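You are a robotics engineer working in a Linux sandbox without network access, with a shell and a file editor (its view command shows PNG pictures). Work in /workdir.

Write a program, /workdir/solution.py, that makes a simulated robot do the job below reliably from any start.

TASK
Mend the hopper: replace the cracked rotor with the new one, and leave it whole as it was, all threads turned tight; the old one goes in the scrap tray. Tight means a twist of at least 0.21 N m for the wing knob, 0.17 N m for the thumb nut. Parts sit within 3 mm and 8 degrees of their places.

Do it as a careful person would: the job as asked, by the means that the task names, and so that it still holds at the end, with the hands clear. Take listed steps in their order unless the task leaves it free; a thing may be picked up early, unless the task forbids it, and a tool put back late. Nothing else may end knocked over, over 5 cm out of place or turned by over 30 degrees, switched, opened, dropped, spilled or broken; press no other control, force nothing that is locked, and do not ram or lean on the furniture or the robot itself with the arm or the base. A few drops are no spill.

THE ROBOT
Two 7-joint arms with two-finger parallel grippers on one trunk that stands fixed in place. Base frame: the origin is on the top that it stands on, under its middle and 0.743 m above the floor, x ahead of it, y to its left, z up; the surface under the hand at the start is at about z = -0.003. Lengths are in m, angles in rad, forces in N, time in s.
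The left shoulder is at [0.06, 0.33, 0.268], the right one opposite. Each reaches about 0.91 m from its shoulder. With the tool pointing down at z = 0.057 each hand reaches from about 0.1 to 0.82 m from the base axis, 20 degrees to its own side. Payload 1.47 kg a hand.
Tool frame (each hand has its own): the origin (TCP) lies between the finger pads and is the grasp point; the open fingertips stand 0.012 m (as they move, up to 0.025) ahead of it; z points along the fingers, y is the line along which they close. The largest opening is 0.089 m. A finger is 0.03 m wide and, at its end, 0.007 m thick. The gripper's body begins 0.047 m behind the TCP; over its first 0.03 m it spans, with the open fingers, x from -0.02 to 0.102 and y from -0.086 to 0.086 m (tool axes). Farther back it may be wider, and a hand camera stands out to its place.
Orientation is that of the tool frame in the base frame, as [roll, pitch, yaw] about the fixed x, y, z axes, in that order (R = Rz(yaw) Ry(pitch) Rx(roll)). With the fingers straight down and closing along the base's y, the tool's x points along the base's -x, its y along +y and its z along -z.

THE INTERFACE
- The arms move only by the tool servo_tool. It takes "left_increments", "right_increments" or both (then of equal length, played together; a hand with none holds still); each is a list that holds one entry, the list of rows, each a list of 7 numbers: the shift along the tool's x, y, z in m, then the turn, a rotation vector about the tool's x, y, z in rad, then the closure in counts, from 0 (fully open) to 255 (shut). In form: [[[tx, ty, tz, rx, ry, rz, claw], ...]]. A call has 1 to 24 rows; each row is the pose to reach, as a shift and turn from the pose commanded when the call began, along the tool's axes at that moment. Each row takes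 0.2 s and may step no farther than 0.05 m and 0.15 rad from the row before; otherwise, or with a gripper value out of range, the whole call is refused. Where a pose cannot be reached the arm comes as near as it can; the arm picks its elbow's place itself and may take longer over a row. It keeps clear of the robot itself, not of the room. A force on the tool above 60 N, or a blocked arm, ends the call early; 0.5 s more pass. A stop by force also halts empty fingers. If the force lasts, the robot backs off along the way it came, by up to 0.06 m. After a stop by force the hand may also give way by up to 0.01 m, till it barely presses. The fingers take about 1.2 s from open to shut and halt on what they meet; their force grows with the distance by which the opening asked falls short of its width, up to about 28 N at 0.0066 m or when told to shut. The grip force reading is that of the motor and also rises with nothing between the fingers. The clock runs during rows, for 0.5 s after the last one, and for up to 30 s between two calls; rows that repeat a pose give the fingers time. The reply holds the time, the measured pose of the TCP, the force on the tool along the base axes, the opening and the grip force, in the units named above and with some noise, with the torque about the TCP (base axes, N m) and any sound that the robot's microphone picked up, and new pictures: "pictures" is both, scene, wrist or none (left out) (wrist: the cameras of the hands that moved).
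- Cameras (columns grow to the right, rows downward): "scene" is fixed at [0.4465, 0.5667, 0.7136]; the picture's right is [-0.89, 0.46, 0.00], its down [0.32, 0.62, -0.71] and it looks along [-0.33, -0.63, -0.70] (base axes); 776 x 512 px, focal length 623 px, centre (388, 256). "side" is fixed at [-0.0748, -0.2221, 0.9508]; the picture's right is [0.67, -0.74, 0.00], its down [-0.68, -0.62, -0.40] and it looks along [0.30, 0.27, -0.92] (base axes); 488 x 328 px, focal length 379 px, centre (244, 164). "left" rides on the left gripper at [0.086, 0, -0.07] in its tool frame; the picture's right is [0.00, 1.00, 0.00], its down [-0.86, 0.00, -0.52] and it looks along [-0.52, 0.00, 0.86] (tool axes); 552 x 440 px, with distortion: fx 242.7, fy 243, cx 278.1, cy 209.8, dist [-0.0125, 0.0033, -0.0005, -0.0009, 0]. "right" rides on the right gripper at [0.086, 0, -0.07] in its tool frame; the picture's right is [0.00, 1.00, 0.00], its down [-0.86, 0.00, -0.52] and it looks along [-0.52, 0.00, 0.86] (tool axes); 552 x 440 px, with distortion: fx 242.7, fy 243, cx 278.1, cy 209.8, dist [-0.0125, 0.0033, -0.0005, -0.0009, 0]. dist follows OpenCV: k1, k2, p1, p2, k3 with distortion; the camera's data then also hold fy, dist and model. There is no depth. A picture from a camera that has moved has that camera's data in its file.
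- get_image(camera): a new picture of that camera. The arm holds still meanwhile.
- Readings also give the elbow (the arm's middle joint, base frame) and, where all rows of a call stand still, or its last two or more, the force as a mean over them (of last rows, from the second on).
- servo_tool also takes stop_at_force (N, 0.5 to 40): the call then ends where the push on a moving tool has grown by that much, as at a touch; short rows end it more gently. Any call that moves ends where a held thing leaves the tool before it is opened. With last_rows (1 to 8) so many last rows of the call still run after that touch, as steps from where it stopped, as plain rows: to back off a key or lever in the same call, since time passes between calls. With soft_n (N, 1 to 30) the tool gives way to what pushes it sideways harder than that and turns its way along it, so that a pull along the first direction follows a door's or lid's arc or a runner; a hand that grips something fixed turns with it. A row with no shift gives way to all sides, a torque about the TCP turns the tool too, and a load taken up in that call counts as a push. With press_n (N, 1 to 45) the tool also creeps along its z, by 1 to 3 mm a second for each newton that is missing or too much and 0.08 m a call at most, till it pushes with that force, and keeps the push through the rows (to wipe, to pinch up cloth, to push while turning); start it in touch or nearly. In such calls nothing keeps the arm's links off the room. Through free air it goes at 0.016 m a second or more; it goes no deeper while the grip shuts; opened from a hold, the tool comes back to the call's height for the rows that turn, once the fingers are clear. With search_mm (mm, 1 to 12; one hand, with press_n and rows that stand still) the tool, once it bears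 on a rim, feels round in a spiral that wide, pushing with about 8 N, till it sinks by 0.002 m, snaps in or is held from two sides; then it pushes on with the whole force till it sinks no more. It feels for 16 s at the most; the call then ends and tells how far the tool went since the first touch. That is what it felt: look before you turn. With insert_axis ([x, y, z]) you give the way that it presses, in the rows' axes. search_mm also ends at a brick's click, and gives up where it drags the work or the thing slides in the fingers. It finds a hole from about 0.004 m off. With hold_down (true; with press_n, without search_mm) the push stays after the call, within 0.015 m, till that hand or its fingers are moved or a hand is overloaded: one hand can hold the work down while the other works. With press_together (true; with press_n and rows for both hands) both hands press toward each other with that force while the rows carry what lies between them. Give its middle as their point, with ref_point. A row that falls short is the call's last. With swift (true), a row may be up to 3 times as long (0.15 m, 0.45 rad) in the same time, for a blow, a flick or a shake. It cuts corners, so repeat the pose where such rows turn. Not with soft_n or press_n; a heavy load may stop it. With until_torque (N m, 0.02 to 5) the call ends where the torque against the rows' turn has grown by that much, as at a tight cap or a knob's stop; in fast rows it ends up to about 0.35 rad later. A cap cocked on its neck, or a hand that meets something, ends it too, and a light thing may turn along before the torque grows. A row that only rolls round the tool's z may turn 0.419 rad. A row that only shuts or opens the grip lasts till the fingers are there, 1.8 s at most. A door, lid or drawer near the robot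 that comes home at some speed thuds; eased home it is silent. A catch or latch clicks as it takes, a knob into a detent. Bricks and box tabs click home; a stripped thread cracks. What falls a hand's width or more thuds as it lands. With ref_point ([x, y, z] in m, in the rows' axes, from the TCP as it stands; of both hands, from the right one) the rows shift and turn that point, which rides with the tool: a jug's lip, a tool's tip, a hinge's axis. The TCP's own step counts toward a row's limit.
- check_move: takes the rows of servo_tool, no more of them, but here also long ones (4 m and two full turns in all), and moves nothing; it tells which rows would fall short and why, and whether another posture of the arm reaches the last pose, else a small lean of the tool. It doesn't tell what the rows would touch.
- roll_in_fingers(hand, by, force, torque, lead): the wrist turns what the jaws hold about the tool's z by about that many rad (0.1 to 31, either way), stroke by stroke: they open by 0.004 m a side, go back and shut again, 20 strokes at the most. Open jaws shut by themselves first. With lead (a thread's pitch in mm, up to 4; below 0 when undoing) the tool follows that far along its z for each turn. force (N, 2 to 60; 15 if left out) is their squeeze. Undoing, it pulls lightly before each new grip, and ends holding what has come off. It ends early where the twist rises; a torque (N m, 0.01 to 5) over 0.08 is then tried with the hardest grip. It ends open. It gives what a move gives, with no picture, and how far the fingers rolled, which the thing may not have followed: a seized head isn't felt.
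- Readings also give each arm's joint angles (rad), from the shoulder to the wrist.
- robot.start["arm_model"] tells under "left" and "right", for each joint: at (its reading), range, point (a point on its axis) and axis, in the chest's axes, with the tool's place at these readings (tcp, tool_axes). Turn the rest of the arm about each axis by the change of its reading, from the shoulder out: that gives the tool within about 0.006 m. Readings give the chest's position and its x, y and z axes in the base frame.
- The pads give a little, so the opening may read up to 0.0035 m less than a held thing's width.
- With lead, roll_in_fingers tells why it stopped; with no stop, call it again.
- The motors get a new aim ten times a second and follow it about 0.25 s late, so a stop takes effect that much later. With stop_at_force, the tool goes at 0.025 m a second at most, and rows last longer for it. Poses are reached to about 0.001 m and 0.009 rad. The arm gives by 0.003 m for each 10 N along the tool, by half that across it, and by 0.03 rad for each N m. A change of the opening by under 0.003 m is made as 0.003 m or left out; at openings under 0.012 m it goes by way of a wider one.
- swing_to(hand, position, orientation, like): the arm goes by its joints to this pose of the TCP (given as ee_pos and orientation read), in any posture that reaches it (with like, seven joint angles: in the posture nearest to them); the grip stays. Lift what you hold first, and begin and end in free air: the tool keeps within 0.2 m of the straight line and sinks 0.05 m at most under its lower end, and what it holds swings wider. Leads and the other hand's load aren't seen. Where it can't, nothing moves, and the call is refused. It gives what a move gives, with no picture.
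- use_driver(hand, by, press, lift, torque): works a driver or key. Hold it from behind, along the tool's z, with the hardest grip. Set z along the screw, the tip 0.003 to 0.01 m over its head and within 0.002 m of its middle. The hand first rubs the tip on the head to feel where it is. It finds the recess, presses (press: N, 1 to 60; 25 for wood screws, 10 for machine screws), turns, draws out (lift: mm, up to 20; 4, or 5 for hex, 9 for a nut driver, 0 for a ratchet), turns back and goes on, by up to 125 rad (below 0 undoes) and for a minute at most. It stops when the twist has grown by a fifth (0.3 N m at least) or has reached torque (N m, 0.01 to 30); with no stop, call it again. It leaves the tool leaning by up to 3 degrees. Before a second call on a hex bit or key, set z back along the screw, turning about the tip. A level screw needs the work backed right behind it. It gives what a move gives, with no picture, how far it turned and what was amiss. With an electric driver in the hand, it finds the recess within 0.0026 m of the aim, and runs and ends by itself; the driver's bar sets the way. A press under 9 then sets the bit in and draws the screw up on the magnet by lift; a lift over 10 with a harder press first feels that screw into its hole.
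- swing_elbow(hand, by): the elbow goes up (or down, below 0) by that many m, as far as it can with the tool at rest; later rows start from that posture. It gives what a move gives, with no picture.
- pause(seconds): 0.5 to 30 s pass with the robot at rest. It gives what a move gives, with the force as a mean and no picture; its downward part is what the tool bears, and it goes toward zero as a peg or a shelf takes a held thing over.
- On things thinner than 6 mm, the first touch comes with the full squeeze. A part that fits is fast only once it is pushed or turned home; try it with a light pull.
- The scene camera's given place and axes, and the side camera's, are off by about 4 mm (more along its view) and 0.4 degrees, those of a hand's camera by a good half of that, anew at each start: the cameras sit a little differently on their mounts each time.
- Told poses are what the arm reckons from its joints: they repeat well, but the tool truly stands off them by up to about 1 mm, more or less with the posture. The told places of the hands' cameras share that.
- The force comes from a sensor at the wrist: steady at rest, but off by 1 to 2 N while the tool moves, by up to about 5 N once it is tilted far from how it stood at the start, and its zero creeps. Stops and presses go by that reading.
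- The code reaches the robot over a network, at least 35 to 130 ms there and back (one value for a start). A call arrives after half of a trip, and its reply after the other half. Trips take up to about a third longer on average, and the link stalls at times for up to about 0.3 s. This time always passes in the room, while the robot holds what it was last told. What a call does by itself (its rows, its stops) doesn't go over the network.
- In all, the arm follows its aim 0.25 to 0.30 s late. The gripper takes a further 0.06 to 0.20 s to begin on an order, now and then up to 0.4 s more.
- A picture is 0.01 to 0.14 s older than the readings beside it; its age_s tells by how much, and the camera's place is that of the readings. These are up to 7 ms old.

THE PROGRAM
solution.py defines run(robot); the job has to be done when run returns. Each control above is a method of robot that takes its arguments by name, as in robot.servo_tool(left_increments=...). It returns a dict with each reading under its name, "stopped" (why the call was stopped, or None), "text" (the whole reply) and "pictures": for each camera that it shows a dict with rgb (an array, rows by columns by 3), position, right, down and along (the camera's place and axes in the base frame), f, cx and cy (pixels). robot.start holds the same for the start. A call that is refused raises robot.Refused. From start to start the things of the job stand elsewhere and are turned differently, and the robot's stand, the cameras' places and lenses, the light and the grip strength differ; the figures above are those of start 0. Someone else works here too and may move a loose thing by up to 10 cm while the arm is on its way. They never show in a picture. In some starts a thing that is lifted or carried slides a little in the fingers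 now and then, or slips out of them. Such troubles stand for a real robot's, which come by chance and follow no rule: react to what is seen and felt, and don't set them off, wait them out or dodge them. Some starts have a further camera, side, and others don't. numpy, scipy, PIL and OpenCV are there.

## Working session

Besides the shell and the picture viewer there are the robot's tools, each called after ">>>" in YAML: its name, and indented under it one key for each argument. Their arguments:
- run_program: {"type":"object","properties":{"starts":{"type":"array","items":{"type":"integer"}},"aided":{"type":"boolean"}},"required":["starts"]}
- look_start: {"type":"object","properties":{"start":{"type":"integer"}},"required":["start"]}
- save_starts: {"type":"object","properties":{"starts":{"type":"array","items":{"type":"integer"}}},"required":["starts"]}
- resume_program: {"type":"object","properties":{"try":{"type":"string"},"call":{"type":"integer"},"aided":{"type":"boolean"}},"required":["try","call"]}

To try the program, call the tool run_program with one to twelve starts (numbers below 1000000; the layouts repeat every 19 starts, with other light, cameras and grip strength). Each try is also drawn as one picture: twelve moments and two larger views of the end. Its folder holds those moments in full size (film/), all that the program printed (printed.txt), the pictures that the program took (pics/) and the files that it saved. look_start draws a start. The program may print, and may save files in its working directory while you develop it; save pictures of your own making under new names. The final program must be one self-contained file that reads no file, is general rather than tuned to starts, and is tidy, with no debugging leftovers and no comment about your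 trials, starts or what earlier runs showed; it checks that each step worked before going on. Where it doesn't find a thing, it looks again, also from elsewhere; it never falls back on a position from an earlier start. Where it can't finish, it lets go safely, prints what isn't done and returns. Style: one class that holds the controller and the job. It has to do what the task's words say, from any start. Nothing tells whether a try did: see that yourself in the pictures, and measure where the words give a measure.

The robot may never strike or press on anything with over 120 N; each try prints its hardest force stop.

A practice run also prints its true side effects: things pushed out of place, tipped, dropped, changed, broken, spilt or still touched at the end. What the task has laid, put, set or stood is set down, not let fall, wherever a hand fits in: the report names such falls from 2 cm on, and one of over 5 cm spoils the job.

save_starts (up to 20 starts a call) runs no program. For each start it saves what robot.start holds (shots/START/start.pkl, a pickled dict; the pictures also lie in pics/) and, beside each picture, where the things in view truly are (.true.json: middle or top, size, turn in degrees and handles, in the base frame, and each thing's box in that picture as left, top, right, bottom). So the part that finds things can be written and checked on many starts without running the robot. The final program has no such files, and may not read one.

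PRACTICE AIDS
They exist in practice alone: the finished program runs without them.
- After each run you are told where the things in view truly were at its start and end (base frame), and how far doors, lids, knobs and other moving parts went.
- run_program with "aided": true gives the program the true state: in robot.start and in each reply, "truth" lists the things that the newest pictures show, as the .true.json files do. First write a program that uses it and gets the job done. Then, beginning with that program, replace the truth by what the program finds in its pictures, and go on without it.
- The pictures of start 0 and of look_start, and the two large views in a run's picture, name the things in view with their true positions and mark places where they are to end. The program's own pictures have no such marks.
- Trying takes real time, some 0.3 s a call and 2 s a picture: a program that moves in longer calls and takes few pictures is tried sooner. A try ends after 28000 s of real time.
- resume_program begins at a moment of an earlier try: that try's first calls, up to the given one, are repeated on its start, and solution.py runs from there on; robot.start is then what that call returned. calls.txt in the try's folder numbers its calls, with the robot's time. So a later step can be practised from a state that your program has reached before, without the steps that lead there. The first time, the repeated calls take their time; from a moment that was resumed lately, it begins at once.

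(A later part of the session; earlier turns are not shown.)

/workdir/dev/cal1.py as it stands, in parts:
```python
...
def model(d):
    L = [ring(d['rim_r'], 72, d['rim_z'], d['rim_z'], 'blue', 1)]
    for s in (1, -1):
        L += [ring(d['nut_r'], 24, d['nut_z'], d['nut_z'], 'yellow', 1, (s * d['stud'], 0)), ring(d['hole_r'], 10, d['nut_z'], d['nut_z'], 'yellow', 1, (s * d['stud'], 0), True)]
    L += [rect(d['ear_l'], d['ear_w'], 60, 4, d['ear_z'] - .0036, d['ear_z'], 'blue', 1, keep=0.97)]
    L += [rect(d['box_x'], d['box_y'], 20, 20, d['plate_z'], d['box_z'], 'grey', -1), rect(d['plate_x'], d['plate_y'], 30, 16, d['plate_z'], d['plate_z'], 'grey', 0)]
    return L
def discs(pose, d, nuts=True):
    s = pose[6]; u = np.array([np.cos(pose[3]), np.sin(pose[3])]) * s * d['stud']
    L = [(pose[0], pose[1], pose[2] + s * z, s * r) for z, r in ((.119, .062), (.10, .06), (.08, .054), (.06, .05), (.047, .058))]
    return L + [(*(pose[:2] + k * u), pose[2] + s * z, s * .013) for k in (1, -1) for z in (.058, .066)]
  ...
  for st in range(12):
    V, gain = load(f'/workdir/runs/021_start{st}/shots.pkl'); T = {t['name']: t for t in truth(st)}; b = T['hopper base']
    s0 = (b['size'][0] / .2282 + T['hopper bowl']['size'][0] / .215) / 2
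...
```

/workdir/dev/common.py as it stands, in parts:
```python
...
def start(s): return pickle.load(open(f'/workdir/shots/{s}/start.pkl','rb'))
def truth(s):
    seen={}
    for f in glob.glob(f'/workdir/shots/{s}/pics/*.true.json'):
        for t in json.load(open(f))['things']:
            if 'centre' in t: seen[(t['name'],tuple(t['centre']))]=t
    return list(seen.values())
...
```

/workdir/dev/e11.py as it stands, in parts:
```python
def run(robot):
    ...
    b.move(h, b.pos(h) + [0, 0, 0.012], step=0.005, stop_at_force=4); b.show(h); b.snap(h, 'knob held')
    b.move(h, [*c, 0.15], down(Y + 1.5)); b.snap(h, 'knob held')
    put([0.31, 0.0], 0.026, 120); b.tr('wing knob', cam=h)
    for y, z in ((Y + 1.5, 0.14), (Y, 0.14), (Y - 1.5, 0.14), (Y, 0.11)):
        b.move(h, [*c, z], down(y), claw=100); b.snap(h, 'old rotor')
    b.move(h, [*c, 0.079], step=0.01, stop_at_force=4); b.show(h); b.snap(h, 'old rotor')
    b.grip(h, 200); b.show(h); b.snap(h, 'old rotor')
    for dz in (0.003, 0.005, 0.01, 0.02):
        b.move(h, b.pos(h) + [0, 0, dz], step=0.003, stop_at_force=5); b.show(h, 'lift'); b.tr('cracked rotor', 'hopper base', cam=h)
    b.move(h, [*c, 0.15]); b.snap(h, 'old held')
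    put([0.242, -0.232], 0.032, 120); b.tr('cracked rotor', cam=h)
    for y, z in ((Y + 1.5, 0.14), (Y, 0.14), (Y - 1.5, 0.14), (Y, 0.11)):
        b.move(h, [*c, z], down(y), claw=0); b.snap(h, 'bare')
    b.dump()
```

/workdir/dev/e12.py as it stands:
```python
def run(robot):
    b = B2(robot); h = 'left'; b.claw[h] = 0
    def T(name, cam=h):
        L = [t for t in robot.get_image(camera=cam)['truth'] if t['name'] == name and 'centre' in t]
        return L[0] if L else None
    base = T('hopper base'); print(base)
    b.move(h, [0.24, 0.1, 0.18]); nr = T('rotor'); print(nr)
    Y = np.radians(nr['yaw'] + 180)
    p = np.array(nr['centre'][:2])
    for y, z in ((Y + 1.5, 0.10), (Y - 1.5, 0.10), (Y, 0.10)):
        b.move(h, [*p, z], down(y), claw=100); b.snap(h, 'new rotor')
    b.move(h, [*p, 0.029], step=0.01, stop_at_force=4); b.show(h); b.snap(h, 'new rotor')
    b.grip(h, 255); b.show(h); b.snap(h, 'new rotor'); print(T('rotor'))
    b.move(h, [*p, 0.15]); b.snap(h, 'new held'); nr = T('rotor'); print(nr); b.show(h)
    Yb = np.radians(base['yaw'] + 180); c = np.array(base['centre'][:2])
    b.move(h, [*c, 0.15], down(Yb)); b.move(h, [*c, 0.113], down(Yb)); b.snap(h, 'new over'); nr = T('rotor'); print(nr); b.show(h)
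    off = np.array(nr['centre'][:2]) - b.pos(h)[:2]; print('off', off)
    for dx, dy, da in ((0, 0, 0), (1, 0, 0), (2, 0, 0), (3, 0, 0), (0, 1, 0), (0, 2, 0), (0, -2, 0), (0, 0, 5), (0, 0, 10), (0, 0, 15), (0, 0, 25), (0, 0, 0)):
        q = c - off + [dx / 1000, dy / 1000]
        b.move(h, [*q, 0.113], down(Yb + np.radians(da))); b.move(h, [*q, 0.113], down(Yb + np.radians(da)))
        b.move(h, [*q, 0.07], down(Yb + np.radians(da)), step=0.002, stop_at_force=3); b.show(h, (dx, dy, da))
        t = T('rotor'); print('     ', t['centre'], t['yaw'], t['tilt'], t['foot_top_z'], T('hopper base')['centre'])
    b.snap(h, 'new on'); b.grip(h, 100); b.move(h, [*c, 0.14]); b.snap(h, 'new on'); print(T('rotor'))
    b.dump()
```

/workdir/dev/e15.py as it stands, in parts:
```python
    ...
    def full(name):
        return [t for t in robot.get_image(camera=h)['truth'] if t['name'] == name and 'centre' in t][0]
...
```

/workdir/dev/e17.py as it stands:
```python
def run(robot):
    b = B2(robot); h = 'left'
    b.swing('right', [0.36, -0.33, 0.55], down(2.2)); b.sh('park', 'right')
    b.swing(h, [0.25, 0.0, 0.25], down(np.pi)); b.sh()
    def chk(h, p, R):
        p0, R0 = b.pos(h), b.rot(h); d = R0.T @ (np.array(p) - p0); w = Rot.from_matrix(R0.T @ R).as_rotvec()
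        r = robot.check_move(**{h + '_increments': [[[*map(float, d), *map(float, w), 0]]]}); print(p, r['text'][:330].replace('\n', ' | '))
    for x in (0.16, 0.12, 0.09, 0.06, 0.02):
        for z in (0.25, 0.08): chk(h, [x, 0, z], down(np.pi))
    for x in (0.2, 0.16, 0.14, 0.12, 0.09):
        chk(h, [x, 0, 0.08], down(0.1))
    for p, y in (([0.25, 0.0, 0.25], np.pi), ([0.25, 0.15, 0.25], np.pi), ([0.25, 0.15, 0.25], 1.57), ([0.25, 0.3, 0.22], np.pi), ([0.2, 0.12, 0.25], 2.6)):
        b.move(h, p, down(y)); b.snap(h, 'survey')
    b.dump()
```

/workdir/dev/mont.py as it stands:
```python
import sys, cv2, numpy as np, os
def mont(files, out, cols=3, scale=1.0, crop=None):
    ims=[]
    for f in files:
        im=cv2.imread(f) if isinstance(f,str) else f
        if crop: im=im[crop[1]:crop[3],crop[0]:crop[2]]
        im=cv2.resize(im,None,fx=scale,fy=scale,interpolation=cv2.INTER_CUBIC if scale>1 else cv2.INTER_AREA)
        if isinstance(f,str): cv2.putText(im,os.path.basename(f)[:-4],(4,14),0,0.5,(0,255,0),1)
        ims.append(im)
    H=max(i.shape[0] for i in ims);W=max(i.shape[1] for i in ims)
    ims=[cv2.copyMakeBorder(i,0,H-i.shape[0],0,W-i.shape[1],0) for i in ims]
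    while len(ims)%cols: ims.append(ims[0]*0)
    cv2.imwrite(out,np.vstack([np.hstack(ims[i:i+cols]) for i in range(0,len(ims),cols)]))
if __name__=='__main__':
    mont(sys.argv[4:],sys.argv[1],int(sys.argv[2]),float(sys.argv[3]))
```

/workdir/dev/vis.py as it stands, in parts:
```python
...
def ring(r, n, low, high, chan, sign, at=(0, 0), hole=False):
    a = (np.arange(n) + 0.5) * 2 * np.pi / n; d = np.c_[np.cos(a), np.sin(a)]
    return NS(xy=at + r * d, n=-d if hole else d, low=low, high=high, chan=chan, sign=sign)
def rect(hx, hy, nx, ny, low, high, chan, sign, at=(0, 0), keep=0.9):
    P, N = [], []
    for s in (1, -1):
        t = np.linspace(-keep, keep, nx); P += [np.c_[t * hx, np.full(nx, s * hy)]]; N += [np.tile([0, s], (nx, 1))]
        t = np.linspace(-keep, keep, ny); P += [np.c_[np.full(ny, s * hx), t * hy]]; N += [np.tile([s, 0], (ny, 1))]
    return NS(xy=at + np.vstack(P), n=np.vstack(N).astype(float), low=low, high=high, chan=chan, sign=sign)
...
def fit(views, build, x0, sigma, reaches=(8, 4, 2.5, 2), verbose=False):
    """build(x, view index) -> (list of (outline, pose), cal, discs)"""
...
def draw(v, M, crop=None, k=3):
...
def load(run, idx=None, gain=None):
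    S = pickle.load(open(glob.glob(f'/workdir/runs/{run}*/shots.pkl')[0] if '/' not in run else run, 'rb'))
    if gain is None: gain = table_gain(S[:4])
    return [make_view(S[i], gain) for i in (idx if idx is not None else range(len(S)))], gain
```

```bash
cd /workdir; cut -c1-200 runs/018*/printed.txt | sed -E 's/p=\[[^,]*,[^,]*,/z=/; s/\[\]$//' | awk 'NR>14' | cut -c1-150 | head -70; cat > /tmp/t.py <<'E'
import sys; sys.path.insert(0,'/workdir/dev')
from common import *
for st in range(19):
    T={t['name']:t for t in truth(st)}
    f=lambda n: f"{T[n]['centre'][0]:.3f},{T[n]['centre'][1]:.3f},{T[n]['yaw']:.0f}" if n in T else '-'
    print(st,'base',f('hopper base'),'rot',f('rotor'),'tray',f('scrap tray'),'leaf',f('leaflet'),T['leaflet']['size'] if 'leaflet' in T else '')
E
python /tmp/t.py
```

```text
[1033.5]     z= 0.0848] yaw=120.0 F=[0.2, -1.6, 0.2] T=[0.14, -0.03, -0.01] gap=0.0224 SR 2 (left hand): it sank and bears again, or is held from two 
      [('hopper base', [0.208, 0.014, 0.038], -82.0, 0), ('thumb nut', [0.195, 0.108, 0.063], 164.0, 0), ('thumb nut', [0.32, -0.099, 0.004], 147.0, 0
[1037.4] (0, 0) z= 0.0884] yaw=120.0 F=[0.3, -0.8, 0.4] T=[0.16, 0.05, 0.0] gap=0.0224 SR 7 (left hand): force 
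[1044.7]     z= 0.0847] yaw=119.5 F=[0.4, -1.1, -0.2] T=[0.17, -0.01, 0.01] gap=0.0224 SR 2 (left hand): it sank and bears again, or is held from two 
      [('hopper base', [0.21, 0.015, 0.038], -83.0, 0), ('thumb nut', [0.199, 0.11, 0.063], 164.0, 0), ('thumb nut', [0.32, -0.099, 0.004], 147.0, 0)]
[1046.0] turn z= 0.0846] yaw=73.9 F=[0.0, -1.0, 0.0] T=[0.13, 0.01, 0.0] gap=0.0224  
[1047.1] pull z= 0.0846] yaw=73.8 F=[0.0, -1.2, -0.2] T=[0.16, 0.0, -0.01] gap=0.0224 SR 3 (left hand): force 
[1052.5] 0 z= 0.0843] yaw=73.5 F=[0.0, -0.8, 0.2] T=[0.16, 0.03, 0.0] gap=0.0228  
[1058.0] 1 z= 0.0842] yaw=73.7 F=[-0.2, -1.2, 0.2] T=[0.16, 0.06, 0.02] gap=0.0231  
[1063.6] 2 z= 0.0834] yaw=73.5 F=[-2.6, -4.7, -0.1] T=[0.13, 0.07, 0.02] gap=0.0224  
[1069.0] 3 z= 0.0829] yaw=73.5 F=[0.0, -1.0, 0.0] T=[0.16, 0.05, 0.02] gap=0.0231  
[1074.5] 4 z= 0.0821] yaw=74.0 F=[0.7, -1.7, -0.2] T=[0.12, 0.0, -0.01] gap=0.0231  
[1080.0] 5 z= 0.0819] yaw=73.9 F=[-0.5, -0.6, -0.2] T=[0.2, -0.04, -0.02] gap=0.0231  
[1085.4] 6 z= 0.0817] yaw=73.6 F=[0.9, -0.4, 0.0] T=[0.18, 0.04, 0.02] gap=0.0231  
[1090.9] 7 z= 0.0811] yaw=73.7 F=[0.7, 0.0, 0.4] T=[0.22, -0.02, 0.02] gap=0.0228  
[1096.3] 8 z= 0.0812] yaw=73.8 F=[0.1, -0.8, 0.4] T=[0.17, 0.03, -0.01] gap=0.0224  
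[1101.8] 9 z= 0.081] yaw=73.8 F=[-0.3, -0.9, 0.3] T=[0.14, 0.02, 0.02] gap=0.0231  
[1107.4] 10 z= 0.0804] yaw=73.5 F=[-0.2, -1.1, 0.1] T=[0.17, 0.03, 0.02] gap=0.0224  
[1112.8] 11 z= 0.0803] yaw=73.6 F=[-0.2, -1.2, 0.0] T=[0.18, 0.04, 0.0] gap=0.0231  
[1118.3] 12 z= 0.0797] yaw=73.5 F=[-2.5, -3.4, 0.0] T=[0.15, 0.08, 0.02] gap=0.0231  
      [('thumb nut', [0.198, 0.11, 0.058], 7.0, 0), ('thumb nut', [0.32, -0.099, 0.004], 147.0, 0)]
[1123.9] 13 z= 0.0795] yaw=73.8 F=[-2.3, -1.0, 1.3] T=[0.12, 0.08, 0.02] gap=0.0224  
      [('thumb nut', [0.198, 0.11, 0.058], -152.0, 0), ('thumb nut', [0.32, -0.099, 0.004], 147.0, 0)]
[1129.5] 14 z= 0.0784] yaw=73.5 F=[-0.6, -1.5, -0.2] T=[0.16, 0.06, -0.01] gap=0.0231  
      [('thumb nut', [0.198, 0.11, 0.057], 51.0, 0), ('thumb nut', [0.32, -0.099, 0.004], 147.0, 0)]
[1135.5] 15 z= 0.0784] yaw=73.9 F=[-3.1, -0.3, 1.3] T=[0.13, 0.07, 0.06] gap=0.0231  
      [('thumb nut', [0.199, 0.11, 0.057], 10.0, 0), ('thumb nut', [0.32, -0.099, 0.004], 147.0, 0)]
[1141.7] 16 z= 0.0772] yaw=73.9 F=[-1.8, 0.5, -0.1] T=[0.21, 0.07, 0.03] gap=0.0231  
      [('thumb nut', [0.199, 0.11, 0.057], 10.0, 0), ('thumb nut', [0.32, -0.099, 0.004], 147.0, 0)]
[1147.8] 17 z= 0.0773] yaw=73.9 F=[-0.7, -1.3, -0.4] T=[0.2, 0.04, 0.02] gap=0.0231  
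      [('thumb nut', [0.199, 0.11, 0.057], 10.0, 0), ('thumb nut', [0.32, -0.099, 0.004], 147.0, 0)]
[1150.4] grip z= 0.0779] yaw=120.7 F=[-0.4, -1.6, 1.9] T=[0.14, 0.08, 0.03] gap=0.0228  
[0.05, 0.09, 0.18, 0.22, 0.21, 0.23, 0.25, 0.21, 0.2, 0.12, 0.1, 0.15, 0.04, 0.09, 0.08, 0.05, 0.05, 0.09, 0.15, 0.22]
      [('hopper base', [0.21, 0.016, 0.038], -83.0, 0), ('thumb nut', [0.199, 0.11, 0.057], 3.0, 0), ('thumb nut', [0.32, -0.099, 0.004], 147.0, 0)]
[1171.8] grip z= 0.0791] yaw=122.3 F=[3.5, -1.4, -0.2] T=[0.17, 0.02, -0.01] gap=0.0231  
[0.1, -0.03, 0.04, 0.04, 0.02, 0.12, 0.15, 0.23, 0.24, 0.19, 0.17, 0.19, 0.12, 0.12, 0.09, 0.07, 0.04, 0.03, 0.08, 0.08]
      [('hopper base', [0.21, 0.016, 0.038], -83.0, 0), ('thumb nut', [0.199, 0.11, 0.057], 1.0, 0), ('thumb nut', [0.32, -0.099, 0.004], 147.0, 0)]
[1193.5] grip z= 0.0783] yaw=123.4 F=[2.2, 0.5, 0.3] T=[0.13, 0.03, 0.01] gap=0.0231  
[0.02, 0.12, 0.1, 0.06, 0.03, -0.03, 0.11, 0.17, 0.22, 0.23, 0.2, 0.17, 0.15, 0.13, 0.13, 0.07, 0.09, 0.0, 0.02, 0.07]
      [('hopper base', [0.21, 0.016, 0.038], -83.0, 0), ('thumb nut', [0.199, 0.11, 0.057], 0.0, 0), ('thumb nut', [0.32, -0.099, 0.004], 147.0, 0)]
0 base 0.211,0.012,-83 rot 0.268,0.227,-66 tray 0.242,-0.232,-91 leaf 0.480,-0.043,-94 [0.435, 0.2, 0.275]
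1 base 0.275,0.080,-73 rot 0.398,0.370,-47 tray 0.311,-0.233,-92 leaf 0.607,0.023,-95 [0.432, 0.198, 0.273]
2 base 0.221,0.111,-47 rot 0.263,0.337,-115 tray 0.313,-0.144,-84 leaf 0.557,0.119,-95 [0.403, 0.185, 0.254]
3 base 0.300,0.184,-69 rot 0.249,0.423,151 tray 0.309,-0.187,-91 leaf 0.596,0.004,-94 [0.411, 0.188, 0.26]
4 base 0.229,0.064,-147 rot 0.332,0.302,177 tray 0.314,-0.238,-87 leaf 0.557,-0.035,-81 [0.422, 0.194, 0.267]
5 base 0.247,0.118,-61 rot 0.201,0.422,-170 tray 0.304,-0.167,-90 leaf 0.554,0.247,-76 [0.441, 0.202, 0.279]
6 base 0.241,-0.004,-44 rot 0.313,0.232,-169 tray 0.325,-0.227,-90 leaf 0.560,0.177,-108 [0.448, 0.206, 0.283]
7 base 0.330,0.131,-96 rot 0.178,0.371,-68 tray 0.341,-0.181,-83 leaf 0.564,0.200,-76 [0.417, 0.191, 0.263]
8 base 0.242,-0.015,-109 rot 0.039,0.212,-92 tray 0.216,-0.271,-88 leaf 0.506,0.031,-88 [0.428, 0.196, 0.27]
9 base 0.178,0.117,-106 rot 0.298,0.368,105 tray 0.243,-0.182,-93 leaf 0.557,-0.027,-95 [0.45, 0.206, 0.284]
10 base 0.326,0.049,-93 rot 0.257,0.395,-150 tray 0.277,-0.202,-95 leaf 0.539,-0.031,-98 [0.446, 0.205, 0.282]
11 base 0.246,0.140,-136 rot 0.279,0.401,18 tray 0.279,-0.233,-86 leaf 0.523,0.123,-98 [0.391, 0.179, 0.247]
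12 base 0.311,0.119,-100 rot 0.234,0.341,-130 tray 0.218,-0.217,-92 leaf 0.522,0.119,-88 [0.436, 0.2, 0.275]
13 base 0.176,0.113,-87 rot 0.392,0.295,-165 tray 0.305,-0.143,-87 leaf 0.587,0.109,-88 [0.431, 0.198, 0.272]
14 base 0.267,0.129,-5 rot 0.235,0.482,173 tray 0.289,-0.110,-84 leaf 0.556,0.304,-87 [0.395, 0.181, 0.249]
15 base 0.242,0.071,-169 rot 0.192,0.329,-25 tray 0.204,-0.185,-96 leaf 0.514,0.048,-88 [0.397, 0.182, 0.251]
16 base 0.329,-0.041,-28 rot 0.169,0.186,-4 tray 0.289,-0.230,-95 leaf 0.601,0.109,-100 [0.41, 0.188, 0.259]
17 base 0.207,-0.095,-91 rot 0.195,0.182,72 tray 0.410,-0.141,-154 leaf 0.594,-0.003,-85 [0.399, 0.183, 0.252]
18 base 0.177,0.091,-99 rot 0.191,0.404,-84 tray 0.246,-0.226,-83 leaf 0.415,0.024,-82 [0.432, 0.198, 0.273]
```

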